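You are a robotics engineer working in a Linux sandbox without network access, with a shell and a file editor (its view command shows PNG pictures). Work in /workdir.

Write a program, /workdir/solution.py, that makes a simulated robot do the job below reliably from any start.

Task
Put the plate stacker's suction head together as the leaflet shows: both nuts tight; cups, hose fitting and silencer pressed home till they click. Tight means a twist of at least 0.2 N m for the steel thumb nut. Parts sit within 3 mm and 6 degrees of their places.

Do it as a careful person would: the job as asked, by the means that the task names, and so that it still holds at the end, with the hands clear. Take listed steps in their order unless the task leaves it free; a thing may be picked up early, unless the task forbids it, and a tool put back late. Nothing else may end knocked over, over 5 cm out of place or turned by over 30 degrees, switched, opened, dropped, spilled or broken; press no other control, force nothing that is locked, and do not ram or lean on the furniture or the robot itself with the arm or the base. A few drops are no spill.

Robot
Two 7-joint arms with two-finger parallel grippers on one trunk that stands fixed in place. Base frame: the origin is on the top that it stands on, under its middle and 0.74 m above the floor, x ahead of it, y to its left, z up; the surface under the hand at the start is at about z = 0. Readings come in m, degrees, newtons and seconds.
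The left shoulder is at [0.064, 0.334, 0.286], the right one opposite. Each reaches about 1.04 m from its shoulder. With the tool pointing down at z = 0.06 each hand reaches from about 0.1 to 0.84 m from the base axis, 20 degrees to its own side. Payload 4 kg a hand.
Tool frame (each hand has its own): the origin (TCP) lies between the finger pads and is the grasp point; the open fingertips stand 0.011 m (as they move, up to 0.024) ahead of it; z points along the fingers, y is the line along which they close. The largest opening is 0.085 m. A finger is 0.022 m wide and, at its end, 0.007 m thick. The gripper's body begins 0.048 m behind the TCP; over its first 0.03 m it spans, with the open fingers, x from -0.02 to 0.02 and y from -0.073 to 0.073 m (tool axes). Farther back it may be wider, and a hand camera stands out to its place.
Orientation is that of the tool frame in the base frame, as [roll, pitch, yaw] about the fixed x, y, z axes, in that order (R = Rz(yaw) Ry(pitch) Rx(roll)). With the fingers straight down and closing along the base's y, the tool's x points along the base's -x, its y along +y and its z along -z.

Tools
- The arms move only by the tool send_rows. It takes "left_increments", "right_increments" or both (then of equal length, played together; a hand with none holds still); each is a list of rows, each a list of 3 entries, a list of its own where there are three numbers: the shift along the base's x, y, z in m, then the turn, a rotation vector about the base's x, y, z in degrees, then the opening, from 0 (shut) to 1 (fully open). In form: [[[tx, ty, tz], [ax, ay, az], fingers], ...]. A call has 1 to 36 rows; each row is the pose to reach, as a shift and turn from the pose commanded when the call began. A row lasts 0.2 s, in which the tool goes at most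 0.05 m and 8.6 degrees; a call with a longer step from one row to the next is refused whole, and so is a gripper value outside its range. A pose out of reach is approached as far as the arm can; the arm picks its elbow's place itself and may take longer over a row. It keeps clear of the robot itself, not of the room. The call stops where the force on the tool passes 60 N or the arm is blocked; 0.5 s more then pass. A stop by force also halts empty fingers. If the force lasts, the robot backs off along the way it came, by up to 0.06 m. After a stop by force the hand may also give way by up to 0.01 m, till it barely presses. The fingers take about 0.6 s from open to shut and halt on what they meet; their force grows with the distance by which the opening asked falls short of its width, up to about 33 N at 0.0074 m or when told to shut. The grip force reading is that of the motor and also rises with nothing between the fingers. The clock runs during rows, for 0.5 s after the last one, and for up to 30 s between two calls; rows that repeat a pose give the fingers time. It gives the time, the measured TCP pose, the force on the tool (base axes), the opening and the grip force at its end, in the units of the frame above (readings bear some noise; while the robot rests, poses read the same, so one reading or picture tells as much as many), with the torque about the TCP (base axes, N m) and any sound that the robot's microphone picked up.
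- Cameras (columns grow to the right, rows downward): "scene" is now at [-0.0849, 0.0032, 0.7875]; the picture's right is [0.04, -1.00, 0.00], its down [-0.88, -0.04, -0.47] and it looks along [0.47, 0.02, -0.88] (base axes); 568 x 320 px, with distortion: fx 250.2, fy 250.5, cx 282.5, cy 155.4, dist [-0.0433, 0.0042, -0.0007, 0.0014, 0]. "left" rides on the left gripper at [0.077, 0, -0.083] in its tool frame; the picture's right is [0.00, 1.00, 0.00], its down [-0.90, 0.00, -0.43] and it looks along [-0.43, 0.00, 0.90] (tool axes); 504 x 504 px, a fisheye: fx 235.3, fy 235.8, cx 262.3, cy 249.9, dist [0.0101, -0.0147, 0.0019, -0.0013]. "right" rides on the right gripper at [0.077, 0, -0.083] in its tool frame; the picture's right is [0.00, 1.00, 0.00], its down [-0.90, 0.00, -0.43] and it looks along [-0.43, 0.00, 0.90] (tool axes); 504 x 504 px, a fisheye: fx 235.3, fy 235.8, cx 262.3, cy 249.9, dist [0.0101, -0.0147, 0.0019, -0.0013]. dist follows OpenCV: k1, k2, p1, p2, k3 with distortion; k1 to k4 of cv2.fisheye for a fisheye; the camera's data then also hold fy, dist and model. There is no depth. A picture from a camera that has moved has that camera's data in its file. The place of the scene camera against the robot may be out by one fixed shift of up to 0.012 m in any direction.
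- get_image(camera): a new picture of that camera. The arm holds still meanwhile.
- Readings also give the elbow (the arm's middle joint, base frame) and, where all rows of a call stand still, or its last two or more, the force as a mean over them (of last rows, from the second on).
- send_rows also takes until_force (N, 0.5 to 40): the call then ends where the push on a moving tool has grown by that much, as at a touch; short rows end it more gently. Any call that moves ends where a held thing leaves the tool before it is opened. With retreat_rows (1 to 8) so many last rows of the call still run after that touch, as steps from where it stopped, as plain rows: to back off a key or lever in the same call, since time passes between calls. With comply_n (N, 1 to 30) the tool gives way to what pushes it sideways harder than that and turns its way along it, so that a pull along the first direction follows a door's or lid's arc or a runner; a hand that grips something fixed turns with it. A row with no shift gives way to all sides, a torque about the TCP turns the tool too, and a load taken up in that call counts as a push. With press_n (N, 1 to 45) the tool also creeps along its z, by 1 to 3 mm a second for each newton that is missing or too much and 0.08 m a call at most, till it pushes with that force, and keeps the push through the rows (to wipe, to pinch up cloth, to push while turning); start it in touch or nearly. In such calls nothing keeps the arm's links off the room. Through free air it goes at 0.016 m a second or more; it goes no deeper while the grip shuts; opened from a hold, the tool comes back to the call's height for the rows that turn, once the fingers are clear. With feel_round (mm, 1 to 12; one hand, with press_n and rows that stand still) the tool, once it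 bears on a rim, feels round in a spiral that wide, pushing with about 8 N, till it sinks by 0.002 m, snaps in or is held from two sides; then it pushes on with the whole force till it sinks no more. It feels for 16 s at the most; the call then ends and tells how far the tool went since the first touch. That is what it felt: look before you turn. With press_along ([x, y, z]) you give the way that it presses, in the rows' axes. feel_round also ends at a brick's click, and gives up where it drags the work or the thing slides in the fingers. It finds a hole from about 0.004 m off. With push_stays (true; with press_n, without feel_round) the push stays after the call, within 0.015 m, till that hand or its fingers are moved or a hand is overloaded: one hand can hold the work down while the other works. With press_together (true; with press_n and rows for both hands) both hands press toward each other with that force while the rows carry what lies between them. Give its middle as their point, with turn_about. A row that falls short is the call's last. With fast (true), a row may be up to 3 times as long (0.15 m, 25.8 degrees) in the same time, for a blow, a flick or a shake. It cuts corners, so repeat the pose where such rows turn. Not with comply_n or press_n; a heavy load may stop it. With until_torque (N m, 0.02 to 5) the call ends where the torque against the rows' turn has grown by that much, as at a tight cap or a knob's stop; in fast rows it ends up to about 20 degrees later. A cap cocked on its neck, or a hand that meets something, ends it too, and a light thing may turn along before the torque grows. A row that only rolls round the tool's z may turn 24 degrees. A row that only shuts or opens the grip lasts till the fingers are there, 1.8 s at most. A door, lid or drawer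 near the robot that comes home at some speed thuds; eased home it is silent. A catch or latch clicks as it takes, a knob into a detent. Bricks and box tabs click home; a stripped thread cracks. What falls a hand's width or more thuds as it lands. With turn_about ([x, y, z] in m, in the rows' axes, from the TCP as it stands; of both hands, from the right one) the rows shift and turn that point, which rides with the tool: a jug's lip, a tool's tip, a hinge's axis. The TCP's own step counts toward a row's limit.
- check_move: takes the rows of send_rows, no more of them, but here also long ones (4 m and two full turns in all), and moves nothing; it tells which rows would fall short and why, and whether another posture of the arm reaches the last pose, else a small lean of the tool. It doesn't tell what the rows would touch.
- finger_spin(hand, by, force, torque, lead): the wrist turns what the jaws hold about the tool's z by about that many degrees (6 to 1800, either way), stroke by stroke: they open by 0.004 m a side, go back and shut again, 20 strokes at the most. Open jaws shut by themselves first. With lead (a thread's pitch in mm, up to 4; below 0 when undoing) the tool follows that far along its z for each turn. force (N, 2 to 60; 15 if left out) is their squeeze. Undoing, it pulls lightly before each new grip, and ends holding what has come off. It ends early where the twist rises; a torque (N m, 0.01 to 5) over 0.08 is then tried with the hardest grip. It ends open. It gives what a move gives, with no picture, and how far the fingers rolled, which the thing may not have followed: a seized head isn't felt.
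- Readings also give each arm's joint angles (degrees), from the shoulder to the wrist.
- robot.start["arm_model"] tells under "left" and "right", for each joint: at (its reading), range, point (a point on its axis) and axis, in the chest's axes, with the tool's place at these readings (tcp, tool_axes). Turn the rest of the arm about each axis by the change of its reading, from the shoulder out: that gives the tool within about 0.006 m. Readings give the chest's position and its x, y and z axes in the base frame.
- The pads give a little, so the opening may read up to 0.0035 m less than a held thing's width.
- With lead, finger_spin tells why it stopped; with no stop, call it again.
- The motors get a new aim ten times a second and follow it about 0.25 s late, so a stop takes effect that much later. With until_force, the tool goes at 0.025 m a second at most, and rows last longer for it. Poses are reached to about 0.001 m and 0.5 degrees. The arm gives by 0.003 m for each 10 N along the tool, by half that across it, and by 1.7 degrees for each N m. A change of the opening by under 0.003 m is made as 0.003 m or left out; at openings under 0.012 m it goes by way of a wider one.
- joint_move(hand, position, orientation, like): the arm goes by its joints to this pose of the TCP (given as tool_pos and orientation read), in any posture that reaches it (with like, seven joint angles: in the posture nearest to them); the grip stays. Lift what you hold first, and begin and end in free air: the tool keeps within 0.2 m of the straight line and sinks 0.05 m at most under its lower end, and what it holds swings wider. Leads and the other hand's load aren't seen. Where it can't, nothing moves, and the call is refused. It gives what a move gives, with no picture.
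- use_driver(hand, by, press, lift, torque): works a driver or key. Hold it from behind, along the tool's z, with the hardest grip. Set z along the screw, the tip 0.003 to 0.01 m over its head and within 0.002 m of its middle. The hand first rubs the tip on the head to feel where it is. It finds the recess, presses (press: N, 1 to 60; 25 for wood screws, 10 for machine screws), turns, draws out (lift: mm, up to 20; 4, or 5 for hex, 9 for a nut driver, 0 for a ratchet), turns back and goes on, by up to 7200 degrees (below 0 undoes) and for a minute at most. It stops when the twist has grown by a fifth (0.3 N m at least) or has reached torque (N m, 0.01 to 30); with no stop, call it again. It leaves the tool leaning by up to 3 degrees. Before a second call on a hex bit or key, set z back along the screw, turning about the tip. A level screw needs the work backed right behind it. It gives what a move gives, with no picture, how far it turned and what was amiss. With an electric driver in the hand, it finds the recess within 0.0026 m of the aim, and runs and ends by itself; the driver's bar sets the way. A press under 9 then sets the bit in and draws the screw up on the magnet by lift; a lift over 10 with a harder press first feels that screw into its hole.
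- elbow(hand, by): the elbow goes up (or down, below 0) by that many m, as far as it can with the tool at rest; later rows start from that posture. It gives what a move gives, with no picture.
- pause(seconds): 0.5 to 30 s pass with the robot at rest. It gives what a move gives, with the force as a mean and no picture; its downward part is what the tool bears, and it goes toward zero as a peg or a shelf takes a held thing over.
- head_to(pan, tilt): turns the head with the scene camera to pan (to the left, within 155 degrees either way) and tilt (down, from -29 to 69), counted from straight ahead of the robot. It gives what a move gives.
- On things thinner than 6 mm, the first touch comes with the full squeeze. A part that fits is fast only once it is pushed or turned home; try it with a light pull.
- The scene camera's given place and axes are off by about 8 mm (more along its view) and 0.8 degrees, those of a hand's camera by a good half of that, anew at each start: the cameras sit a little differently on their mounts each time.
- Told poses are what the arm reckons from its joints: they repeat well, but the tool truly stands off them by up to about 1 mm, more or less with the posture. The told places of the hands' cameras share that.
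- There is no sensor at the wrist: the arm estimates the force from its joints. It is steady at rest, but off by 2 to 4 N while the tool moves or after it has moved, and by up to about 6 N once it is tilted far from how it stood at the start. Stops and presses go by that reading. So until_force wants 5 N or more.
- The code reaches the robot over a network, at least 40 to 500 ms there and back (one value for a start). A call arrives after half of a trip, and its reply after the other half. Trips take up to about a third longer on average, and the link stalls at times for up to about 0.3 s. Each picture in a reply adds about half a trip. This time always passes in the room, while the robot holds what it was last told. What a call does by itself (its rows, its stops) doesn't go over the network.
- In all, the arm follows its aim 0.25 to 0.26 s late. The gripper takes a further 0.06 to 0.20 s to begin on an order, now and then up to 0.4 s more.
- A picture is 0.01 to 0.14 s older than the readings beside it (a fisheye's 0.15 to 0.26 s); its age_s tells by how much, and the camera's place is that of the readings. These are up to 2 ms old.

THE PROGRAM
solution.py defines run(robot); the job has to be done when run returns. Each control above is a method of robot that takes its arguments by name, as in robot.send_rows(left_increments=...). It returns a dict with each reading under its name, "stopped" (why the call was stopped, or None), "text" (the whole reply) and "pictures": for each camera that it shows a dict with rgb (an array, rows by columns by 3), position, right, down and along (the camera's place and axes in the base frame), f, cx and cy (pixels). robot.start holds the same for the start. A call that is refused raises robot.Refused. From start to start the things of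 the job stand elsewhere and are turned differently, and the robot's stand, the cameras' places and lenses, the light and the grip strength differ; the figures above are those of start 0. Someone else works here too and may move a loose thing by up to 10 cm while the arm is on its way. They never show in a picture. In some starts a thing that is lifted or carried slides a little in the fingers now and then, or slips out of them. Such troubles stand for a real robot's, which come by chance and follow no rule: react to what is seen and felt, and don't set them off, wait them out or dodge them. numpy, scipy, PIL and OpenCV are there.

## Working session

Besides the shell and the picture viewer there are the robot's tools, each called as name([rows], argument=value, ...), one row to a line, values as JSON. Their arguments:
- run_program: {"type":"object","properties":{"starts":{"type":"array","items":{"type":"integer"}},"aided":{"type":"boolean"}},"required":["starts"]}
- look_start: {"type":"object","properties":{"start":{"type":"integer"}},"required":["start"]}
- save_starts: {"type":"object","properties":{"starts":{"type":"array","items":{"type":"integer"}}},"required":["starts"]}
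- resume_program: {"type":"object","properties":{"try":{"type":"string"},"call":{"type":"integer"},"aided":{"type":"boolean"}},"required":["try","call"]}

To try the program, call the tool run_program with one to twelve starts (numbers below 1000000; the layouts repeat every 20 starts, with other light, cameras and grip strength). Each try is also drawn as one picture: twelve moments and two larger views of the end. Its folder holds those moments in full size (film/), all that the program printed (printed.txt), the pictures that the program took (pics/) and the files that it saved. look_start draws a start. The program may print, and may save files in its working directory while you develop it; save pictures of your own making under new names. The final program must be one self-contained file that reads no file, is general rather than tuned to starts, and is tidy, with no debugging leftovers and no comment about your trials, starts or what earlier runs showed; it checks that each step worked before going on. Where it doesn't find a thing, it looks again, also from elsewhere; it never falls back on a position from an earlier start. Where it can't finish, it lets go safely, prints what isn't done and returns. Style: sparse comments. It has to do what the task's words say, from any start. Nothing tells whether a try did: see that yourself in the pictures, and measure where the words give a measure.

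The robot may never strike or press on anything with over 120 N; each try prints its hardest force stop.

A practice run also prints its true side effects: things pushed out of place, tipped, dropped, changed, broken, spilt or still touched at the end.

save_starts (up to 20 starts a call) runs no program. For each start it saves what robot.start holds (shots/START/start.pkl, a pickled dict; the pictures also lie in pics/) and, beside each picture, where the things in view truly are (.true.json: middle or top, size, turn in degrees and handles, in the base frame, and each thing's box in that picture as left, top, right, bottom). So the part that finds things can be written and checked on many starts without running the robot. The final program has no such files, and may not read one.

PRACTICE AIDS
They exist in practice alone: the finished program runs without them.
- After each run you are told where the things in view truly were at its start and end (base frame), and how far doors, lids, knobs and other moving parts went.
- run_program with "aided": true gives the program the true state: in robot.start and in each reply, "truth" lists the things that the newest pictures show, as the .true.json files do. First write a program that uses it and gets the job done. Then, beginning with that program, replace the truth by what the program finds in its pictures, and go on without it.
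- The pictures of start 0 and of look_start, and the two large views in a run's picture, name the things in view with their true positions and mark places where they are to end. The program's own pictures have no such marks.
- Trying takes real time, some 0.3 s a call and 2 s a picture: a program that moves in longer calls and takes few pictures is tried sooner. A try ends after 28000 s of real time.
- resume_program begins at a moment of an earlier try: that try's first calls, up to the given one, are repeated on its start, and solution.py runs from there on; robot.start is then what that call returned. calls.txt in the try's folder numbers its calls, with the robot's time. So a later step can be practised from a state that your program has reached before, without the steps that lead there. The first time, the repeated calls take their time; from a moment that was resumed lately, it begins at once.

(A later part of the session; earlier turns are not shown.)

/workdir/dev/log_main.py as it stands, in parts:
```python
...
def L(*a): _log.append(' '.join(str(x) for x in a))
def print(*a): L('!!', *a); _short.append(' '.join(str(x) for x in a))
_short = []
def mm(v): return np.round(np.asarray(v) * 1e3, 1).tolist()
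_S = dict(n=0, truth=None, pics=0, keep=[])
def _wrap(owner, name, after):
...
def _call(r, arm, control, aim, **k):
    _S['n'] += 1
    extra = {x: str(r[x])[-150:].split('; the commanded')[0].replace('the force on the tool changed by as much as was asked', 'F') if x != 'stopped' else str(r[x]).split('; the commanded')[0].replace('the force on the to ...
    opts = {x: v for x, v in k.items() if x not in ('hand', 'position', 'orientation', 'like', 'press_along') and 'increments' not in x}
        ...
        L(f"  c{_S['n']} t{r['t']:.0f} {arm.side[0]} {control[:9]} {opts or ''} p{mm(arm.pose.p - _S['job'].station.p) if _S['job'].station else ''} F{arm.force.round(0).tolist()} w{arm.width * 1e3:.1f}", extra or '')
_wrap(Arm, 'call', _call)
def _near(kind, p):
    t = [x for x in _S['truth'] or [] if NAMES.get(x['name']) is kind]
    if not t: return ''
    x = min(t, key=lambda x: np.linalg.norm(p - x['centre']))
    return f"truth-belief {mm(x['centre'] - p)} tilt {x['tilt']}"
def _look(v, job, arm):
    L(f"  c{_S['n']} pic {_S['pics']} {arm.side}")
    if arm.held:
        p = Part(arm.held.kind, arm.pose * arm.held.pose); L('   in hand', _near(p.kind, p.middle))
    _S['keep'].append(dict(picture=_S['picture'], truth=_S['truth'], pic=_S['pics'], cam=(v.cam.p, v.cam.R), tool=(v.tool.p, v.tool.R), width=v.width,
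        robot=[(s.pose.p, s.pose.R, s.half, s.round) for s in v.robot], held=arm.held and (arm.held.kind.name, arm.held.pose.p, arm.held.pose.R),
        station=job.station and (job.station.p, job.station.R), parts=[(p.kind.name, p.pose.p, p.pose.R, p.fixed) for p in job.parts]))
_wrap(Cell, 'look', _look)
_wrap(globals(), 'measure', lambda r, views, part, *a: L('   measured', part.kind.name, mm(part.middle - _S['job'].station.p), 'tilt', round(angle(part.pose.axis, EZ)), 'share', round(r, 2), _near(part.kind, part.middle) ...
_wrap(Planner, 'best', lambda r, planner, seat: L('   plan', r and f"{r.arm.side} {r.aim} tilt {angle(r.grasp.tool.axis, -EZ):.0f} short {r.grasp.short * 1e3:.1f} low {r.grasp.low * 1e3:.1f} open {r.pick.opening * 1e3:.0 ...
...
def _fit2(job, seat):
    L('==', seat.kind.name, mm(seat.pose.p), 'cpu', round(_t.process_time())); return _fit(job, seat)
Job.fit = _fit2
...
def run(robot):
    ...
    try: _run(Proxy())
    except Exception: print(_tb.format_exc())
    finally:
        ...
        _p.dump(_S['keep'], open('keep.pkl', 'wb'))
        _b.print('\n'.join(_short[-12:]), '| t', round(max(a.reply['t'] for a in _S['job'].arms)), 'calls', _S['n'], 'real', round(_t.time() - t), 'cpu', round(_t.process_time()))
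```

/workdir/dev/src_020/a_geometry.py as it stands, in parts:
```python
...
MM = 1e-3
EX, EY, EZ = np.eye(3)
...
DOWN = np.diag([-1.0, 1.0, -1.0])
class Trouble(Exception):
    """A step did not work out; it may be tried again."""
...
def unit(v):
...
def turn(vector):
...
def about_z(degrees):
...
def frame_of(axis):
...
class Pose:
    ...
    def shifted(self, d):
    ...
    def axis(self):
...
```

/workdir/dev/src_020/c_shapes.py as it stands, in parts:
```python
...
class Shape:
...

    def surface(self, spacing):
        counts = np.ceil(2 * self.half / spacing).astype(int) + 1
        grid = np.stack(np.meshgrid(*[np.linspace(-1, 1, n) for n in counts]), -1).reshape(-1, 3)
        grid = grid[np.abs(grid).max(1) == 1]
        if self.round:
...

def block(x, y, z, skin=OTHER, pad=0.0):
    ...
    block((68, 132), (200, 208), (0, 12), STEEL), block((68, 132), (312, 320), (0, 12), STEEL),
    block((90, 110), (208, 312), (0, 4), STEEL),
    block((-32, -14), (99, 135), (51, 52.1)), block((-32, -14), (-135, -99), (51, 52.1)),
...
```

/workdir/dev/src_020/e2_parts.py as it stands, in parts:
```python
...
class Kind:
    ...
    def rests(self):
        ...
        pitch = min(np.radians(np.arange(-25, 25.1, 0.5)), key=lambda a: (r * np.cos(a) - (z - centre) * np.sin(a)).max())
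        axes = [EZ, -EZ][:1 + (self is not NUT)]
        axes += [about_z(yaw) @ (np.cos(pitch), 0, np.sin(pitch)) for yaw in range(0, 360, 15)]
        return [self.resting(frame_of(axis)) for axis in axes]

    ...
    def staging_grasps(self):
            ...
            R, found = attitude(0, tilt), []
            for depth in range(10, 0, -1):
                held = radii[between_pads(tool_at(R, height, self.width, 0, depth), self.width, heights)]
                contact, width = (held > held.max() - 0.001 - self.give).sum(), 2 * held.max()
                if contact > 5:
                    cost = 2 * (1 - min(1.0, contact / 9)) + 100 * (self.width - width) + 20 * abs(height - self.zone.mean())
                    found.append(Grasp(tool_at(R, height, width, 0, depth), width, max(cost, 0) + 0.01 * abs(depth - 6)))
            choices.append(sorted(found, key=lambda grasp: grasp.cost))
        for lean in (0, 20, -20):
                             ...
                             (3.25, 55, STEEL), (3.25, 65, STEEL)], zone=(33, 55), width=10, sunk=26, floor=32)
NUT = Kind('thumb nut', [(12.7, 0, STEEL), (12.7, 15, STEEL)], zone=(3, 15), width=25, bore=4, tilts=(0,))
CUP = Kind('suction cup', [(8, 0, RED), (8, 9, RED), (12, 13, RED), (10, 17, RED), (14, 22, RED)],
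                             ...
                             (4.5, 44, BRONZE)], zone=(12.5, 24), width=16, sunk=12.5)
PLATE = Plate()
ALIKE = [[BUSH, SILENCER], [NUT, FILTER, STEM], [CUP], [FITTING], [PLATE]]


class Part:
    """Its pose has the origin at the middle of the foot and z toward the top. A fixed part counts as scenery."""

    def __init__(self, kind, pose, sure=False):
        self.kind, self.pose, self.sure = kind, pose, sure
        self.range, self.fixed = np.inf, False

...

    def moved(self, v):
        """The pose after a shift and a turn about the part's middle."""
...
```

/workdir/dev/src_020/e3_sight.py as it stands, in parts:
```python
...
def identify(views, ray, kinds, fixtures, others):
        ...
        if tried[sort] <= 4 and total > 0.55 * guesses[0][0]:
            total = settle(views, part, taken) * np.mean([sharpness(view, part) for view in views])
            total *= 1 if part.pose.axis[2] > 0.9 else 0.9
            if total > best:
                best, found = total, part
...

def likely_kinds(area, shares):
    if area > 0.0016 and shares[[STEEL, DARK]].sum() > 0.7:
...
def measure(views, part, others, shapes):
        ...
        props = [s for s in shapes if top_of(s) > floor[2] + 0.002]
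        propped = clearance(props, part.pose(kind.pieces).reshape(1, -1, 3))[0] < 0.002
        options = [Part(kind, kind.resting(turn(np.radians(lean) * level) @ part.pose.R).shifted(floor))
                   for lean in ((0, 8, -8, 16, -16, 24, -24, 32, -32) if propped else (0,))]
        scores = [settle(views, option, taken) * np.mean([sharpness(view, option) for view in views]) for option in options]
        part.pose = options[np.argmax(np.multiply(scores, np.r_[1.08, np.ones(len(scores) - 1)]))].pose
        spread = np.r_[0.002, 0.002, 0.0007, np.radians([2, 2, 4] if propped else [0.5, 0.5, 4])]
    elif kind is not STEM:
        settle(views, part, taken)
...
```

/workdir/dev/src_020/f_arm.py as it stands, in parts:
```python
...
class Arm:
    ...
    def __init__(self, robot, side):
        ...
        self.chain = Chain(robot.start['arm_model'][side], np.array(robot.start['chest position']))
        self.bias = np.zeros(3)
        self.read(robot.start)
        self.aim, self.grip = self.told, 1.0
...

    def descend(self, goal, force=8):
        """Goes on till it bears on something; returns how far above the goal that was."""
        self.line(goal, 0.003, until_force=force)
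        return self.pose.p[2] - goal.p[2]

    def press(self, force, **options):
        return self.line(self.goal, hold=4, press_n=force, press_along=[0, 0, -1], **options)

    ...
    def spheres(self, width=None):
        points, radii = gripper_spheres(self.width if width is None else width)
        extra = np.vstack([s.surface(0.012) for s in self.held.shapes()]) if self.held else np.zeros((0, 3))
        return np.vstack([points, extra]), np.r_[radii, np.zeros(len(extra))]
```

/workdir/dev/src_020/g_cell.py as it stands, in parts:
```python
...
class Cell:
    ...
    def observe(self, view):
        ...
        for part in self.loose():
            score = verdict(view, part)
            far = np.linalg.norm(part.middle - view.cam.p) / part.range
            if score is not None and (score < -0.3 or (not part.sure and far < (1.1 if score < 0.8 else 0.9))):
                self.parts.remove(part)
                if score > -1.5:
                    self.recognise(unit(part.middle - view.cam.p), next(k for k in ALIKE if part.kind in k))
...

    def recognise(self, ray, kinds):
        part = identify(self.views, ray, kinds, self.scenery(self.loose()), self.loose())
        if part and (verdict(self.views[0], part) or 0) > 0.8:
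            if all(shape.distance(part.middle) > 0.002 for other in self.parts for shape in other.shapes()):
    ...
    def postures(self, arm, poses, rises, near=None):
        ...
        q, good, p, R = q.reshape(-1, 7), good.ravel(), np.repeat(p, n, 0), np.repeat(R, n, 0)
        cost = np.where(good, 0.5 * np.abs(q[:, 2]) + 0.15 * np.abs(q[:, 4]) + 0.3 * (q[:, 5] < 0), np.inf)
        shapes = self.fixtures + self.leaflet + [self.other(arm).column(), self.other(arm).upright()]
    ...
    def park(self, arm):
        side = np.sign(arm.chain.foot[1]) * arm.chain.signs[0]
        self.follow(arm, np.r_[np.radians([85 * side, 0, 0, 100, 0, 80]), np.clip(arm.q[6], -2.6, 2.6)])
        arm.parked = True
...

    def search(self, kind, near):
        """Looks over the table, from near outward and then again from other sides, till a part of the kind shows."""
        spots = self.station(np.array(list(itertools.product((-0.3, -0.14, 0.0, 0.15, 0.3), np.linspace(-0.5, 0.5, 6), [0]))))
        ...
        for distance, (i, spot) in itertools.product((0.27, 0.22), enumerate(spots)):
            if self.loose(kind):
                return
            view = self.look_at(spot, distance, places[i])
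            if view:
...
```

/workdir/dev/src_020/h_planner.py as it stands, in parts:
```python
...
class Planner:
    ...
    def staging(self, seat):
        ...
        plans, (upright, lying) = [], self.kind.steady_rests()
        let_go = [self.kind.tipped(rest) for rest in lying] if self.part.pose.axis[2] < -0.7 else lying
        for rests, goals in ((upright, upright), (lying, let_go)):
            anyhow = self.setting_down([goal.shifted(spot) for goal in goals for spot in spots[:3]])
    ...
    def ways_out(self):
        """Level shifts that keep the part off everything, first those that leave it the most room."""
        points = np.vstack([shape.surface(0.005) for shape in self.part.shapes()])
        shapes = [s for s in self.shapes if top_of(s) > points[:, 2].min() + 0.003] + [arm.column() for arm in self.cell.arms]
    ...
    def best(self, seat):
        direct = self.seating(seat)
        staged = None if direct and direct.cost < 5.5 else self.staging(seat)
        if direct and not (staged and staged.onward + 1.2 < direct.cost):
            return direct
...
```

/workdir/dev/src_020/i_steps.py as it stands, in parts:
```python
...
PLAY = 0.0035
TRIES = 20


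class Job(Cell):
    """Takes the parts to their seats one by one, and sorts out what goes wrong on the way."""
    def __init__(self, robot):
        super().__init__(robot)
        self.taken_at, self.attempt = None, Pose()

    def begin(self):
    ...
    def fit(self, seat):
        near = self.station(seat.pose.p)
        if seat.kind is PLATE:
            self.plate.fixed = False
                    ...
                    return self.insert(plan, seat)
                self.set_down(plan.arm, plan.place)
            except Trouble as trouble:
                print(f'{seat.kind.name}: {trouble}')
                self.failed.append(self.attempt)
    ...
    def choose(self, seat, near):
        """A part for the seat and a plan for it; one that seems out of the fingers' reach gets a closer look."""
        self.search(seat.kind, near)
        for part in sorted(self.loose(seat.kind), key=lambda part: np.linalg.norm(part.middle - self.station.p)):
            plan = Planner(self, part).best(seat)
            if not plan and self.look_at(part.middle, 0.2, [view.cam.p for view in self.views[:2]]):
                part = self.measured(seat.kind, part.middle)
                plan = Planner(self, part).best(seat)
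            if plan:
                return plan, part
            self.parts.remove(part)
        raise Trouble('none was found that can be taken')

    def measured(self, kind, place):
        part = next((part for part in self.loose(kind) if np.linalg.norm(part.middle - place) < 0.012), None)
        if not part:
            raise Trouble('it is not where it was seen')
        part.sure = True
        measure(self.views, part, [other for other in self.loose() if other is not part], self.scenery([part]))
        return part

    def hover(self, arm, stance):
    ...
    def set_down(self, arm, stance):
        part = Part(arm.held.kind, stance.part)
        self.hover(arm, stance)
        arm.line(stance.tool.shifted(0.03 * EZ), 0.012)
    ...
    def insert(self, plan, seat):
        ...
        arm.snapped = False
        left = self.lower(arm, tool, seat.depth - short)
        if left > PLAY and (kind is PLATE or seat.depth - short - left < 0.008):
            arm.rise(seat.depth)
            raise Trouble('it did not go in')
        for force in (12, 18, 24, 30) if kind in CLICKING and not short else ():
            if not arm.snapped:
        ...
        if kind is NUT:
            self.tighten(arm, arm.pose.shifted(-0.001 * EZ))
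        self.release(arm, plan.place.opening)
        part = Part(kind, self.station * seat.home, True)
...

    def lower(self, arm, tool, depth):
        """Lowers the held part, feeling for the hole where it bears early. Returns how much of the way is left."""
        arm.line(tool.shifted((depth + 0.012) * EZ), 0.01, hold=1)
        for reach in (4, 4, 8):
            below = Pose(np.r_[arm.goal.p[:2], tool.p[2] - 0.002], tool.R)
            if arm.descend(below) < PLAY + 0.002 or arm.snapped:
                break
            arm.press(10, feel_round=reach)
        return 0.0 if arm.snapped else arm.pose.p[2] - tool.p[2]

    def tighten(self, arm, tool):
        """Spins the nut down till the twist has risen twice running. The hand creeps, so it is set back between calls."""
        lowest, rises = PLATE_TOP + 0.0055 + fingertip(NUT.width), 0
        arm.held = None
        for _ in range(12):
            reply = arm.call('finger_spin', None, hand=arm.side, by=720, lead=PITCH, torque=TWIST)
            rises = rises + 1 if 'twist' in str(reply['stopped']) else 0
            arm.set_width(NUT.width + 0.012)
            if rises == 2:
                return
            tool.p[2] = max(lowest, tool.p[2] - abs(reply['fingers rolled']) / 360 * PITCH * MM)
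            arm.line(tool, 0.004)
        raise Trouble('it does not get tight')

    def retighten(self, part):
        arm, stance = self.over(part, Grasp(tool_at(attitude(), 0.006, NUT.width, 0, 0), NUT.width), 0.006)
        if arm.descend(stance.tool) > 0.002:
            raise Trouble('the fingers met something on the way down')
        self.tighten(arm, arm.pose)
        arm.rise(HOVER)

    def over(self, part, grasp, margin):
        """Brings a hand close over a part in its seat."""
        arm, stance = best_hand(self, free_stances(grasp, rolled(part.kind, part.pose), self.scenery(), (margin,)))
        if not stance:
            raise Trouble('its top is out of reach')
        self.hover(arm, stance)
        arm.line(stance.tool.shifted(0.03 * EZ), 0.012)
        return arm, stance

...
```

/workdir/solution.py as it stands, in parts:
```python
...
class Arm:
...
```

View /tmp/m.png

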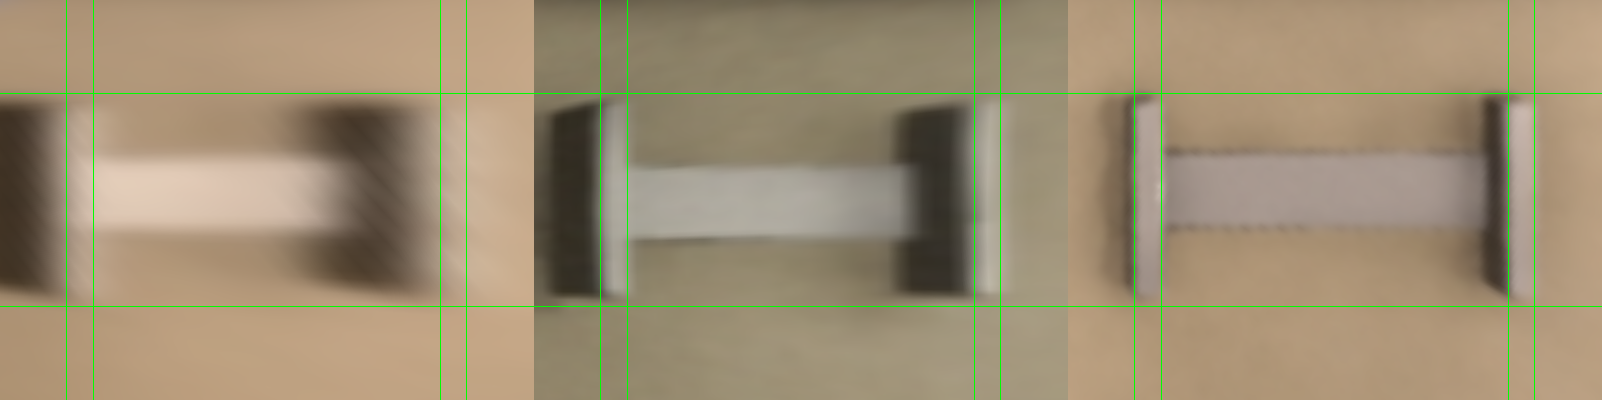

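```bash
cd /workdir; python - <<'E'
import re
def sub(f,a,b,n=1):
    s=open(f).read(); assert s.count(a)>=1,(f,a); assert n!=1 or s.count(a)==1,(f,a,s.count(a)); open(f,'w').write(s.replace(a,b))
f='src/e2_parts.py'
sub(f,"""NUT = Kind('thumb nut', [(12.7, 0, STEEL), (12.7, 15, STEEL)], zone=(3, 15), width=25, bore=4, tilts=(0,))""",
"""NUT = Kind('thumb nut', [(8, 0, STEEL), (8, 4, STEEL), (12.7, 4, STEEL), (12.7, 15, STEEL)],
           zone=(4, 15), width=25, bore=4, tilts=(0,))""")
sub(f,"""        axes = [EZ, -EZ][:1 + (self is not NUT)]
        axes += [about_z(yaw) @ (np.cos(pitch), 0, np.sin(pitch)) for yaw in range(0, 360, 15)]
        return [self.resting(frame_of(axis)) for axis in axes]""","""        lying = [about_z(yaw) @ (np.cos(pitch), 0, np.sin(pitch)) for yaw in range(0, 360, 15)]
        return [self.resting(frame_of(axis)) for axis in (EZ, -EZ, *lying)]""")
sub(f,"""PLATE = Plate()
""","""PLATE = Plate()
STOCK = {FILTER: 1, BUSH: 4, STEM: 4, PLATE: 1, NUT: 2, CUP: 4, FITTING: 1, SILENCER: 1}
""")
sub(f,"""    \"\"\"Its pose has the origin at the middle of the foot and z toward the top. A fixed part counts as scenery.\"\"\"
""","""    \"\"\"Its pose has the origin at the middle of the foot and z toward the top.

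    A sure part is known without pictures, a fixed one counts as scenery, and one that is askew may lean unseen.
    \"\"\"
""")
sub(f,"self.range, self.fixed = np.inf, False","self.range, self.fixed, self.askew = np.inf, False, False")
sub(f,"""    def moved(self, v):""","""    def surface(self, spacing):
        return np.vstack([shape.surface(spacing) for shape in self.shapes()])

    def moved(self, v):""")
f='src/f_arm.py'
sub(f,"np.vstack([s.surface(0.012) for s in self.held.shapes()]) if","self.held.surface(0.012) if")
sub(f,"""    def descend(self, goal, force=8):
        \"\"\"Goes on till it bears on something; returns how far above the goal that was.\"\"\"
        self.line(goal, 0.003, until_force=force)""","""    def descend(self, goal, force=8, step=0.003):
        \"\"\"Goes on till it bears on something; returns how far above the goal that was.\"\"\"
        self.line(goal, step, until_force=force)""")
sub(f,"""    def press(self, force, **options):
        return self.line(self.goal, hold=4, press_n=force, press_along=[0, 0, -1], **options)""","""    def press(self, force):
        return self.line(self.goal, hold=4, press_n=force, press_along=[0, 0, -1])""")
f='src/c_shapes.py'
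sub(f,"block((90, 110), (208, 312), (0, 4), STEEL),","block((90, 110), (208, 312), (0, 4), STEEL), block((68, 132), (200, 320), (-1, 0.1), STEEL),")
f='src/e3_sight.py'
sub(f,"""        propped = clearance(props, part.pose(kind.pieces).reshape(1, -1, 3))[0] < 0.002
        options = [Part(kind, kind.resting(turn(np.radians(lean) * level) @ part.pose.R).shifted(floor))
                   for lean in ((0, 8, -8, 16, -16, 24, -24, 32, -32) if propped else (0,))]
        scores = [settle(views, option, taken) * np.mean([sharpness(view, option) for view in views]) for option in options]
        part.pose = options[np.argmax(np.multiply(scores, np.r_[1.08, np.ones(len(scores) - 1)]))].pose
        spread = np.r_[0.002, 0.002, 0.0007, np.radians([2, 2, 4] if propped else [0.5, 0.5, 4])]
""","""        propped = clearance(props, part.surface(0.004)[None])[0] < 0.002
        leans = (0, 8, -8, 16, -16, 24, -24, 32, -32) if propped else (0,)
        options = [Part(kind, kind.resting(turn(np.radians(lean) * level) @ part.pose.R).shifted(floor)) for lean in leans]
        scores = np.array([score(views, option, taken) for option in options])
        gaps = clearance(props, np.array([option.surface(0.004) for option in options]))
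        odds = np.exp(np.minimum(gaps + 0.0015, 0) / 0.006) * np.where(np.equal(leans, 0), 1, np.where(gaps < 0.002, 0.93, 0.7))
        best = np.argmax(scores * odds)
        part.pose, part.askew = options[best].pose, best > 0 or gaps[0] < -0.0015
        spread = np.r_[0.002, 0.002, 0.0007, np.radians([2, 2, 4] if part.askew else [0.5, 0.5, 4])]
""")
sub(f,"""            total = settle(views, part, taken) * np.mean([sharpness(view, part) for view in views])
            total *= 1 if part.pose.axis[2] > 0.9 else 0.9
""","""            total = score(views, part, taken) * (1 if part.pose.axis[2] > 0.9 else 0.9)
""")
sub(f,"""def likely_kinds(""","""def score(views, part, taken):
    return settle(views, part, taken) * np.mean([sharpness(view, part) for view in views])


def likely_kinds(""")
f='src/g_cell.py'
sub(f,"""            score = verdict(view, part)
            far = np.linalg.norm(part.middle - view.cam.p) / part.range
            if score is not None and (score < -0.3 or (not part.sure and far < (1.1 if score < 0.8 else 0.9))):
                self.parts.remove(part)
                if score > -1.5:""","""            gain = verdict(view, part)
            far = np.linalg.norm(part.middle - view.cam.p) / part.range
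            if gain is not None and (gain < -0.3 or (not part.sure and far < (1.1 if gain < 0.8 else 0.9))):
                self.parts.remove(part)
                if gain > -1.5:""")
sub(f,"""    def recognise(self, ray, kinds):
""","""    def recognise(self, ray, kinds):
        kinds = [kind for kind in kinds if sum(part.sure for part in self.parts if part.kind is kind) < STOCK[kind]]
""")
sub(f,"""    def search(self, kind, near):
        \"\"\"Looks over the table, from near outward and then again from other sides, till a part of the kind shows.\"\"\"""",
"""    def failures(self, part):
        return sum(np.linalg.norm((pose.p - part.middle)[:2]) < 0.05 for pose in self.failed)

    def search(self, kind, near):
        \"\"\"Looks over the table, from near outward and then again from other sides, till a likely part of the kind shows.\"\"\"""")
sub(f,"""            if self.loose(kind):
                return
""","""            if any(self.failures(part) < 4 + i // 4 for part in self.loose(kind)) if False else any(self.failures(part) < 4 for part in self.loose(kind)):
                return
""".replace("any(self.failures(part) < 4 + i // 4 for part in self.loose(kind)) if False else ",""))
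f='src/h_planner.py'
sub(f,"points = np.vstack([shape.surface(0.005) for shape in self.part.shapes()])","points = self.part.surface(0.005)")
sub(f,"""        staged = None if direct and direct.cost < 5.5 else self.staging(seat)
        if direct and not (staged and staged.onward + 1.2 < direct.cost):""","""        staged = None if direct and direct.cost < 5.5 and not self.part.askew else self.staging(seat)
        if direct and not (staged and (self.part.askew or staged.onward + 1.2 < direct.cost)):""")
sub(f,"""        let_go = [self.kind.tipped(rest) for rest in lying] if self.part.pose.axis[2] < -0.7 else lying
""","""        topples = self.part.pose.axis[2] < -0.7 and self.kind is not NUT
        let_go = [self.kind.tipped(rest) for rest in lying] if topples else lying
""")
f='src/i_steps.py'
sub(f,"""TRIES = 20
""","""TRIES = 20
PROBES = sorted(((1.4 * (a + b % 2 / 2) * MM, 1.2 * b * MM) for a in range(-4, 5) for b in range(-2, 3)),
                key=lambda probe: np.hypot(probe[0] / 2, probe[1]))[1:25]
""")
sub(f,"""        self.taken_at, self.attempt = None, Pose()
""","""        self.taken_at, self.attempt, self.doubt = None, Pose(), False
""")
sub(f,"""        near = self.station(seat.pose.p)
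        if seat.kind is PLATE:""","""        near, self.failed, self.doubt = self.station(seat.pose.p), [], False
        if seat.kind is PLATE:""")
sub(f,"""                self.set_down(plan.arm, plan.place)
            except""","""                self.set_down(plan.arm, plan.place)
                self.doubt = False
            except""")
sub(f,"""        \"\"\"A part for the seat and a plan for it; one that seems out of the fingers' reach gets a closer look.\"\"\"
        self.search(seat.kind, near)
        for part in sorted(self.loose(seat.kind), key=lambda part: np.linalg.norm(part.middle - self.station.p)):
            plan = Planner(self, part).best(seat)
            if not plan and self.look_at(part.middle, 0.2, [view.cam.p for view in self.views[:2]]):
                part = self.measured(seat.kind, part.middle)
                plan = Planner(self, part).best(seat)
            if plan:
                return plan, part
            self.parts.remove(part)
        raise Trouble('none was found that can be taken')

    def measured(self, kind, place):
        part = next((part for part in self.loose(kind) if np.linalg.norm(part.middle - place) < 0.012), None)
        if not part:
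            raise Trouble('it is not where it was seen')
        part.sure = True
        measure(self.views, part, [other for other in self.loose() if other is not part], self.scenery([part]))
        return part
""","""        \"\"\"A part for the seat and a plan for it. After a mishap, or where it seems out of reach, it gets a second look.\"\"\"
        self.attempt = Pose()
        self.search(seat.kind, near)
        for part in sorted(self.loose(seat.kind), key=lambda part: self.failures(part) // 2 + np.linalg.norm(part.middle - self.station.p)):
            self.attempt = Pose(part.middle)
            plan = None if self.failed and not part.sure else Planner(self, part).best(seat)
            if not plan:
                self.look_at(part.middle, 0.2, [view.cam.p for view in self.views[:2]])
                part = self.measured(seat.kind, part.middle)
                plan = Planner(self, part).best(seat)
            if plan:
                return plan, part
            self.parts.remove(part)
        raise Trouble('none was found that can be taken')

    def measured(self, kind, place):
        part = min(self.loose(kind), key=lambda part: np.linalg.norm(part.middle - place), default=None)
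        if not part or np.linalg.norm(part.middle - place) > 0.025:
            raise Trouble('it is not where it was seen')
        measure(self.views, part, [other for other in self.loose() if other is not part], self.scenery([part]))
        part.askew |= self.doubt
        return part
""")
sub(f,"""        part = Part(arm.held.kind, stance.part)
""","""        part = Part(arm.held.kind, stance.tool * arm.held.pose, arm.held.sure)
""")
sub(f,"""        left = self.lower(arm, tool, seat.depth - short)
        if left > PLAY and (kind is PLATE or seat.depth - short - left < 0.008):
            arm.rise(seat.depth)
            raise Trouble('it did not go in')
""","""        left = self.lower(arm, tool, seat.depth - short)
""")
sub(f,"""            self.tighten(arm, arm.pose.shifted(-0.001 * EZ))
""","""            self.tighten(arm)
""")
s=open(f).read(); a=s.index("    def lower(self"); b=s.index("    def retighten(")
s=s[:a]+'''    def lower(self, arm, tool, depth):
        """Lowers the held part; where it bears early it is lifted and tried a little aside. Returns what is left of the way."""
        kind, across = arm.held.kind, unit(tool.R[:, 1] * (1, 1, 0))
        beyond = 0.0055 if kind is NUT else 0.002
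        spot = centre = tool.shifted(-beyond * EZ)
        arm.line(tool.shifted((depth + 0.012) * EZ), 0.01, hold=1)
        left, lowest, probes = arm.descend(spot) - beyond, depth, PROBES
        while left > PLAY and not arm.snapped and (kind is PLATE or depth - left < 0.008):
            if left < lowest - 0.004:
                centre, lowest, probes = spot, left, PROBES
            arm.rise(0.003 if probes else depth)
            if not probes:
                self.doubt = True
                raise Trouble('it did not go in')
            (a, b), *probes = probes
            spot = centre.shifted(a * np.cross(across, EZ) + b * across)
            arm.line(Pose(np.r_[spot.p[:2], arm.goal.p[2]], tool.R), hold=1)
            left = arm.descend(spot, step=0.0015) - beyond
        if left < -PLAY:
            arm.rise(depth + 0.01)
            arm.held = Part(kind, arm.held.pose * Pose(kind.length * EZ, DOWN), True)
            raise Trouble('it is upside down and finds no thread')
        return 0.0 if arm.snapped else left

    def tighten(self, arm):
        """Spins the nut down till the twist has risen twice running. The hand creeps, so it is set back between calls."""
        place, rises = arm.pose.p - 0.001 * EZ, 0
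        arm.held = None
        for _ in range(12):
            reply = arm.call('finger_spin', None, hand=arm.side, by=720, lead=PITCH, torque=TWIST)
            rises = rises + 1 if 'twist' in str(reply['stopped']) else 0
            arm.set_width(NUT.width + 0.012)
            if rises == 2:
                return
            place[2] = max(PLATE_TOP + 0.0055 + fingertip(NUT.width), place[2] - abs(reply['fingers rolled']) / 360 * PITCH * MM)
            arm.line(Pose(place, turn(np.cross(arm.pose.axis, -EZ)) @ arm.pose.R), 0.004)
        raise Trouble('it does not get tight')

'''+s[b:]
s=s.replace("self.tighten(arm, arm.pose)","self.tighten(arm)")
open(f,'w').write(s)
E
grep -n "failures" src/*.py; ./build.sh dev/log_main.py; cat dev/t_drop.py dev/par.sh
```

```text
src/g_cell.py:251:    def failures(self, part):
src/g_cell.py:260:            if any(self.failures(part) < 4 for part in self.loose(kind)):
src/i_steps.py:110:        for part in sorted(self.loose(seat.kind), key=lambda part: self.failures(part) // 2 + np.linalg.norm(part.middle - self.station.p)):
import sys; sys.path.insert(0,'/workdir/dev')
from kp import *
XY=[(290,-140),(290,-240),(290,60),(190,-240),(240,110),(240,210),(290,-40),(240,-90),(290,-190),(240,10)]
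def world(rng,si=None):
    c=Job(Fake(0)); c.set_station(Pose((*np.array(XY[rng.integers(len(XY))])*MM,0))); c.leaflet=leaflet_shapes(c.station*Pose((0.22,0,0)))
    for a in c.arms:
        a.q=np.radians([85*np.sign(a.chain.foot[1])*a.chain.signs[0],0,0,100,0,80,0]); a.told=a.aim=a.chain.pose(a.q); a.parked=True
    si=si if si is not None else rng.choice([i for i,s in enumerate(SEATS) if s.kind is not PLATE])
    for s in SEATS[:si]:
        c.parts.append(Part(s.kind,c.station*s.home,True)); c.parts[-1].fixed=True
    for i,s in enumerate(SEATS):
        if i>si and s.kind is STEM: c.parts.append(Part(STEM,c.station*Pose(STEM_RACK[i-5]),True))
        if i>si and s.kind is PLATE: c.parts.append(Part(PLATE,c.station*PLATE_REST,True))
        if i>si and s.kind is CUP: c.parts.append(Part(CUP,c.station*Pose((-0.042,-0.217-0.042*(i-12),0.02)),True))
    kind=SEATS[si].kind; shapes=[s for s in c.scenery() if s.skin!=TABLE]+[a.column() for a in c.arms]
    while True:
        rests=kind.rests(); u=rng.random()
        ups=[r for r in rests if abs(r.axis[2])>.9]; lying=[r for r in rests if abs(r.axis[2])<.9]
        group=lying if u<(.2 if kind is NUT else .65) or kind in (STEM,SILENCER) else ups
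        rest=group[rng.integers(len(group))]
        if kind is FITTING and rest.axis[2]>.9: continue
        p=c.station((rng.uniform(-.16,.18),rng.uniform(-.42,.44),0))
        z=max(levels(c.scenery(),p),default=0) if rng.random()<.5 else 0
        pose=rest.shifted(p+z*EZ); d=unit(rng.normal(size=3)*(1,1,0))
        for k in range(25):
            pts=np.vstack([s.surface(0.003) for s in Part(kind,pose).shapes()])
            if clearance(shapes,pts[None]+0.0006*EZ)[0]>0: break
            pose=pose.shifted(d*0.001)
        else: continue
        part=Part(kind,pose,True)
        if z>0 and clearance(shapes,(part.middle*(1,1,0)+z*EZ)[None,None])[0]>0.0005: continue
        c.parts.append(part); return c,part,SEATS[si]
def move(c,arm,q):
    o=c.other(arm)
    if not o.parked:
        g=np.radians([85*np.sign(o.chain.foot[1])*o.chain.signs[0],0,0,100,0,80,0]); c.waypoints(o,g); o.q=g; o.told=o.aim=o.chain.pose(g); o.parked=True
    c.waypoints(arm,q); arm.q=q; arm.told=arm.aim=arm.chain.pose(q); arm.parked=False
def play(c,part,seat):
    out=[]
    for k in range(5):
        p=Planner(c,part).best(seat)
        if not p: return out+['NONE']
        out.append(f"{'DRAG' if p.aim=='drag' else ''}{p.arm.side[0]}{angle(p.grasp.tool.axis,-EZ):.0f}"+(f"s{p.grasp.short*1e3:.0f}" if p.grasp.short else '')+f"c{p.cost:.0f}")
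        try:
            if p.aim=='drag':
                p.arm.width=0; move(c,p.arm,p.pick.q); part.pose=p.place.part; out[-1]+=f'>{np.linalg.norm(p.place.tool.p-p.pick.tool.p)*1e3:.0f}'; continue
            p.arm.width=p.pick.opening; move(c,p.arm,p.pick.q); c.parts.remove(part); p.arm.held=Part(part.kind,p.grasp.tool.inv()); p.arm.width=p.grasp.width
            move(c,p.arm,p.place.q); p.arm.held=None; c.parts.append(part)
        except Trouble: return out+['NOWAY']
        if p.aim=='seat': return out
        part.pose=p.place.part
        if -0.5<part.pose.axis[2]<-0.2: part.pose=max(part.kind.rests(),key=lambda r:r.axis@part.pose.axis).shifted(part.middle*(1,1,0))
    return out+['LOOP']
if __name__=='__main__':
    for n in range(int(sys.argv[1]),int(sys.argv[2])):
        c,part,seat=world(np.random.default_rng(n)); t=time.time()
        head=f"{n} {(c.station.p[:2]*1e3).round().astype(int).tolist()} {part.kind.name[-5:]} {((part.middle-c.station.p)*1e3).round().astype(int).tolist()} ax{part.pose.axis.round(1).tolist()}"
        r=play(c,part,seat); print(head,' '.join(r),f'{time.time()-t:.0f}s',flush=True)
#!/bin/bash
# usage: par.sh script.py "a b c" "d e f"
export OMP_NUM_THREADS=1
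python $1 $2 > /tmp/a.txt 2>&1 &
python $1 $3 > /tmp/b.txt 2>&1
wait; cat /tmp/a.txt /tmp/b.txt
```

```bash
cd /workdir; python - <<'E'
def sub(f,a,b,n=1):
    s=open(f).read(); assert s.count(a)==1,(f,a,s.count(a)); open(f,'w').write(s.replace(a,b))
sub('src/g_cell.py',"if any(self.failures(part) < 4 for part","if any(self.failures(part) % 5 < 4 for part")
f='dev/log_main.py'
sub(f,"_wrap(Arm, 'call', _call)","""_wrap(Arm, 'call', _call)
class _Cap(BaseException): pass
CAP = 3000
_acall = Arm.call
def _acall2(arm, control, aim, **k):
    if arm.reply['t'] > CAP: raise _Cap()
    try: return _acall(arm, control, aim, **k)
    except Refusal as e:
        L('  refused', arm.side, str(e)[:230], np.degrees(arm.q).round().tolist(), np.round(k.get('like', [])).tolist()); raise
Arm.call = _acall2""")
sub(f,"    except Exception: print(_tb.format_exc())","    except _Cap: print('DEV TIME CAP')\n    except Exception: print(_tb.format_exc())")
sub(f,"'share', round(r, 2), _near","'share', round(r, 2), 'askew' * bool(part.askew), _near")
sub(f,"""not x.startswith(('stopped ',""","""not x.startswith(('stops so', 'stopped ',""")
sub(f,"""_b.print('\\n'.join(_short[-12:]),""","""_b.print('\\n'.join(_short[-_S.get('tail', 8):]),""")
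sub(f,"parts=[(p.kind.name","seat=_S.get('seat'), mishaps=len(job.failed), n=_S['n'], parts=[(p.kind.name")
sub(f,"    L('==', seat.kind.name","    _S['seat'] = SEATS.index(seat); L('==', seat.kind.name")
E
cat > dev/drop_main.py <<'E'


CAP = 3700
TRIES = 8
_S['tail'] = 2
SALT = 1
_P = {FILTER: .9, BUSH: .3, STEM: .45, PLATE: .25, NUT: .7, CUP: .35, FITTING: .7, SILENCER: .7}
_P_OFF = 0.3
_grip = Job.grip
def _grip2(job, plan, kind):
    _grip(job, plan, kind)
    rng, arm = _S['rng'], plan.arm
    if _S.pop('drop', False):
        u = rng.uniform(-0.3, 1.05)
        if u > 0:
            if not job.other(arm).parked: job.park(job.other(arm))
            way = [arm.q] + job.waypoints(arm, plan.place.q)
            s = min(u, 1) * (len(way) - 1); i = min(int(s), len(way) - 2)
            try: job.follow(arm, way[i] + (s - i) * (way[i + 1] - way[i]))
            except Trouble:
                if not arm.held: raise
        L('## DROP', kind.name, round(u, 2), mm(arm.pose.p - job.station.p))
        arm.held = None
        arm.set_width(arm.width + 0.012 + 2 * kind.give); arm.set_width(0)
        raise Trouble('it slipped out of the fingers')
Job.grip = _grip2
_lower = Job.lower
def _lower2(job, arm, tool, depth):
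    rng = _S['rng']
    if rng.random() < _P_OFF:
        y = unit(tool.R[:, 1] * (1, 1, 0)); a, b = rng.uniform(-3.5, 3.5), rng.uniform(-1, 1)
        L('## OFF', round(a, 1), round(b, 1)); tool = tool.shifted(MM * (a * np.cross(y, EZ) + b * y))
    return _lower(job, arm, tool, depth)
Job.lower = _lower2
_fit3 = Job.fit
def _fit4(job, seat):
    if 'rng' not in _S: _S['rng'] = np.random.default_rng([SALT, int(abs(job.station.p.sum()) * 1e7)])
    _S['drop'] = _S['rng'].random() < _P[seat.kind]
    try: _fit3(job, seat)
    except Trouble as t:
        L('## FAILED', seat.kind.name); _S.setdefault('lost', []).append(seat.kind.name)
        if seat.kind in (BUSH, PLATE): raise
        job.recover()
Job.fit = _fit4
_search = Job.search
def _search2(job, kind, near):
    _S['looks'] = 0
    try: _search(job, kind, near)
    except StopIteration: pass
    _S['looks'] = None
Job.search = _search2
_look_at = Job.look_at
def _look_at2(job, *a, **k):
    if _S.get('looks') is not None and job.failed:
        _S['looks'] += 1
        if _S['looks'] > 14:
            if not job.loose(SEATS[_S['seat']].kind): _S['gone'] = _S.get('gone', 0) + 1; job.failed += [Pose()]; globals()['_give_up'] = True
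            raise StopIteration
    return _look_at(job, *a, **k)
Job.look_at = _look_at2
class _GiveUp(BaseException): pass
_dropped = Job.dropped_in
def _dropped2(job, seat, near):
    if globals().pop('_give_up', False): raise Trouble('DEV: not found')
    return _dropped(job, seat, near)
Job.dropped_in = _dropped2
_run3 = run
def run(robot):
    _run3(robot); _b.print('lost', _S.get('lost'))
E
cat > build.sh <<'E'
#!/bin/bash
cd /workdir && cat src/*.py "$@" > solution.py && python -c "import solution"
E
./build.sh dev/log_main.py dev/drop_main.py; sed -i 's/TRIES = 8/TRIES = 7/' dev/drop_main.py; dev/par.sh dev/t_drop.py "0 12" "12 24" | cut -c1-150
```

```text
0 [290, -190] b nut [-154, 279, 7] ax[0.0, 0.0, 1.0] r0c1 1s
1 [240, 110]  stem [163, -152, 8] ax[1.0, 0.0, -0.1] r105c1 r40c5 9s
2 [290, -190]  bush [-129, 96, 10] ax[-0.7, 0.7, 0.1] l75c1 r30s5c4 7s
3 [290, -190]  bush [-27, 24, 62] ax[0.3, -1.0, 0.1] l60c2 l0c0 7s
4 [240, -90] encer [-133, 102, 8] ax[0.9, -0.5, 0.0] l75c1 r30s5c4 17s
5 [290, -40] n cup [62, -218, 11] ax[-0.0, -0.0, -1.0] l135c2 l45c1 l0c0 23s
6 [240, 110] b nut [-33, 429, 7] ax[-0.0, -0.0, -1.0] DRAGl0c1>20 DRAGl0c0>20 DRAGl0c0>20 DRAGl0c0>20 DRAGl0c0>20 LOOP 2s
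7 [240, 10] b nut [-83, -162, 7] ax[-0.0, -0.0, -1.0] DRAGl0c1>40 DRAGl0c0>20 DRAGl0c0>20 DRAGl0c0>20 DRAGl0c0>20 LOOP 3s
8 [240, -90]  stem [108, 328, 26] ax[0.5, 0.9, -0.1] l90c1 l40c5 10s
9 [240, 110] n cup [150, 189, 11] ax[-0.0, -0.0, -1.0] l150c2 l45c2 l0c0 23s
10 [240, -90] encer [-109, 21, 8] ax[0.3, -1.0, 0.0] l90c1 r30s5c4 14s
11 [290, -240]  bush [-150, -293, 10] ax[-0.9, -0.5, 0.1] r30s5c4 1s
12 [290, -40]  bush [-99, -119, 16] ax[0.0, 0.0, 1.0] l0c1 1s
13 [290, -190] n cup [-63, 280, 43] ax[-0.0, -0.0, -1.0] r150c2 r45c1 r0c0 27s
14 [290, -240] n cup [132, 132, 11] ax[0.8, 0.5, 0.3] l45c2 l0c0 5s
15 [240, 10] n cup [-145, 72, 11] ax[0.0, 0.0, 1.0] r0c1 1s
16 [240, 210] b nut [-107, 175, 7] ax[0.0, 0.0, 1.0] l30c2 r0c1 5s
17 [240, -90] n cup [-74, 100, 11] ax[-0.9, -0.2, 0.3] r75c1 r30c1 r0c0 35s
18 [290, -190]  stem [-132, 414, 8] ax[0.5, -0.9, -0.1] l50c6 5s
19 [240, 210]  stem [-140, -153, 8] ax[-0.7, 0.7, -0.1] l120c3 l40c5 7s
20 [290, -190]  bush [18, -68, 62] ax[0.7, -0.7, 0.1] r30s5c4 1s
21 [190, -240] n cup [-130, 122, 11] ax[-0.9, 0.2, 0.3] l60c4 l0c0 6s
22 [240, -90]  stem [47, -377, 8] ax[0.9, 0.5, -0.1] r50c6 5s
23 [290, -140] n cup [-121, 142, 11] ax[0.0, 1.0, 0.3] r30c2 r0c0 10s
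```

```bash
cd /workdir; python - <<'E'
def sub(f,a,b,n=1):
    s=open(f).read(); assert s.count(a)==1,(f,a,s.count(a)); open(f,'w').write(s.replace(a,b))
sub('src/e2_parts.py',"""            for depth in range(10, 0, -1):
                held = radii[between_pads(tool_at(R, height, self.width, 0, depth), self.width, heights)]
                contact, width = (held > held.max() - 0.001 - self.give).sum(), 2 * held.max()
                if contact > 5:
                    cost = 2 * (1 - min(1.0, contact / 9)) + 100 * (self.width - width) + 20 * abs(height - self.zone.mean())
                    found.append(Grasp(tool_at(R, height, width, 0, depth), width, max(cost, 0) + 0.01 * abs(depth - 6)))
""","""            for x, depth in itertools.product((0, 6, -6) if self.length < 0.025 else (0,), range(10, 0, -1)):
                held = radii[between_pads(tool_at(R, height, self.width, x, depth), self.width, heights)]
                contact, width = (held > held.max() - 0.001 - self.give).sum(), 2 * held.max()
                if contact > 5:
                    cost = 2 * (1 - min(1.0, contact / 9)) + 100 * (self.width - width) + 20 * abs(height - self.zone.mean())
                    cost = max(cost, 0) + 0.01 * abs(depth - 6) + 0.04 * abs(x)
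                    found.append(Grasp(tool_at(R, height, width, x, depth), width, cost))
""")
E
./build.sh dev/log_main.py dev/drop_main.py; cat > /tmp/t.py <<'E'
import sys; sys.path.insert(0,'/workdir/dev')
from t_drop import *
for n in range(int(sys.argv[1]),int(sys.argv[2])):
    c,part,seat=world(np.random.default_rng(n),10+n%2); t=time.time()
    head=f"{n} {part.kind.name[-5:]} {((part.middle-c.station.p)*1e3).round().astype(int).tolist()} ax{part.pose.axis.round(1).tolist()}"
    r=play(c,part,seat); print(head,' '.join(r),f'{time.time()-t:.0f}s',flush=True)
E
dev/par.sh /tmp/t.py "0 10" "10 20"
```

```text
0 b nut [-146, -406, 7] ax[-0.0, -0.0, -1.0] r120c3 l60c2 l0c0 32s
1 b nut [-111, 396, 7] ax[-0.0, -0.0, -1.0] l120c3 r60c3 r0c0 27s
2 b nut [117, -341, 7] ax[0.0, 0.0, 1.0] r0c1 0s
3 b nut [112, 81, 7] ax[0.0, 0.0, 1.0] l0c1 1s
4 b nut [172, -350, 7] ax[-0.0, -0.0, -1.0] l120c3 l45c2 l0c0 29s
5 b nut [62, -218, 13] ax[0.7, 0.7, 0.0] r60c2 r0c0 5s
6 b nut [-142, 311, 7] ax[0.0, 0.0, 1.0] l30c2 l0c0 8s
7 b nut [104, -226, 7] ax[-0.0, -0.0, -1.0] r120c3 r60c2 r0c0 12s
8 b nut [-78, -199, 13] ax[-1.0, -0.3, 0.0] l90c4 l30c2 l0c0 25s
9 b nut [45, 249, 7] ax[-0.0, -0.0, -1.0] l120c3 l60c2 l0c0 28s
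10 b nut [122, -292, 7] ax[-0.0, -0.0, -1.0] l120c3 l45c2 l0c0 38s
11 b nut [45, -395, 7] ax[0.0, 0.0, 1.0] r0c1 0s
12 b nut [-96, -266, 7] ax[0.0, 0.0, 1.0] l0c1 1s
13 b nut [116, -195, 7] ax[-0.0, -0.0, -1.0] l120c3 l60c2 l0c0 31s
14 b nut [94, -365, 7] ax[-0.0, -0.0, -1.0] l120c3 l30c2 l0c0 18s
15 b nut [-81, 40, 7] ax[-0.0, -0.0, -1.0] r120c4 NOWAY 23s
16 b nut [-128, -121, 7] ax[-0.0, -0.0, -1.0] DRAGr0c1>20 l120c4 NOWAY 17s
17 b nut [30, -103, 65] ax[0.5, -0.9, 0.0] r30c2 r0c0 6s
18 b nut [69, 118, 7] ax[0.0, 0.0, 1.0] r0c1 1s
19 b nut [156, -45, 7] ax[0.0, 0.0, 1.0] l0c1 1s
```

```bash
cd /workdir; cat > /tmp/t2.py <<'E'
import sys; sys.path.insert(0,'/workdir/dev')
from t_drop import *
_w=Job.waypoints
def w(c,arm,goal):
    try: return _w(c,arm,goal)
    except Trouble:
        print('from',np.degrees(arm.q).round(),c.gaps(arm,arm.q[None]),len(c.detours(arm,arm.q)),(arm.pose.p-c.station.p).round(3),'to',np.degrees(goal).round(),c.gaps(arm,goal[None]),len(c.detours(arm,goal)),(arm.chain.pose(goal).p-c.station.p).round(3),arm.held, c.station.p)
        for d in c.detours(arm,arm.q)[:6]: print('  a',np.degrees(d).round(),c.gaps(arm,between(arm.q,d,.04)).min().round(3))
        for d in c.detours(arm,goal)[:6]: print('  b',np.degrees(d).round(),c.gaps(arm,between(goal,d,.04)).min().round(3))
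        raise
Job.waypoints=w
for n in map(int,sys.argv[1:]):
    c,part,seat=world(np.random.default_rng(n),10+n%2); print(play(c,part,seat))
E
dev/par.sh /tmp/t2.py 15 16
```

```text
from [-85.   0.   0. 100.   0.  80.   0.] [0.03] 20 [-0.152 -0.649  0.342] to [  87.   68.  -26.   73. -135. -105.    9.] [0.01557369] 12 [-0.092  0.05   0.073] None [0.24 0.01 0.  ]
  a [-85.  -1.   0.  91.   0.  89.  -0.] 0.03
  a [-65.  -1.   0.  91.   0.  89.  -0.] 0.03
  a [-105.   -1.    0.   91.    0.   89.   -0.] 0.03
  a [-35.  -1.   0.  91.   0.  89.  -0.] 0.03
  a [-135.   -1.    0.   91.    0.   89.   -0.] 0.03
  a [-85.   0.   0.  78.  -0. 102.   0.] 0.03
  b [  87.   63.  -27.   74. -136. -109.   11.] 0.016
  b [  37.   63.  -27.   74. -136. -109.   11.] -0.029
  b [  86.   57.  -28.   73. -136. -115.   15.] 0.016
  b [  66.   57.  -28.   73. -136. -115.   15.] -0.039
  b [  36.   57.  -28.   73. -136. -115.   15.] -0.031
  b [  86.   50.  -30.   68. -135. -115.   22.] 0.011
['r120c4', 'NOWAY']
from [-85.   0.   0. 100.   0.  80.   0.] [0.03] 20 [-0.151  0.428  0.342] to [145.  54.  -2. 139.  55.  53. 167.] [0.0070015] 15 [-0.148 -0.097  0.073] None [0.24 0.21 0.  ]
  a [-85.  -1.   0.  91.   0.  89.  -0.] 0.03
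  a [-65.  -1.   0.  91.   0.  89.  -0.] 0.03
  a [-105.   -1.    0.   91.    0.   89.   -0.] 0.03
  a [-35.  -1.   0.  91.   0.  89.  -0.] 0.03
  a [-135.   -1.    0.   91.    0.   89.   -0.] 0.03
  a [-85.   0.   0.  78.  -0. 102.   0.] 0.03
  b [144.  43.  -3. 140.  51.  60. 173.] 0.007
  b [164.  43.  -3. 140.  51.  60. 173.] 0.007
  b [173.  43.  -3. 140.  51.  60. 173.] 0.007
  b [142.  29.  -6. 138.  45.  71. 173.] 0.007
  b [162.  29.  -6. 138.  45.  71. 173.] 0.007
  b [122.  29.  -6. 138.  45.  71. 173.] 0.007
['DRAGr0c1>20', 'l120c4', 'NOWAY']
```

```bash
cd /workdir; python - <<'E'
def sub(f,a,b,n=1):
    s=open(f).read(); assert s.count(a)==1,(f,a,s.count(a)); open(f,'w').write(s.replace(a,b))
sub('src/g_cell.py',"""        cost = np.where(good, 0.5 * np.abs(q[:, 2])""","""        good &= q[:, 0] * arm.outward > np.radians(-80)
        cost = np.where(good, 0.5 * np.abs(q[:, 2])""")
sub('src/g_cell.py',"""        side = np.sign(arm.chain.foot[1]) * arm.chain.signs[0]
        self.follow(arm, np.r_[np.radians([85 * side,""","""        self.follow(arm, np.r_[np.radians([85 * arm.outward,""")
sub('src/f_arm.py',"""        self.bias = np.zeros(3)
""","""        self.outward = np.sign(self.chain.foot[1]) * self.chain.signs[0]
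        self.bias = np.zeros(3)
""")
E
./build.sh dev/log_main.py dev/drop_main.py; dev/par.sh /tmp/t2.py 15 16
```

```text
['DRAGl0c1>40', 'DRAGl0c0>20', 'DRAGl0c0>20', 'DRAGl0c0>20', 'DRAGl0c1>20', 'LOOP']
['DRAGr0c1>20', 'l120c4', 'l60c2', 'r0c1']
```

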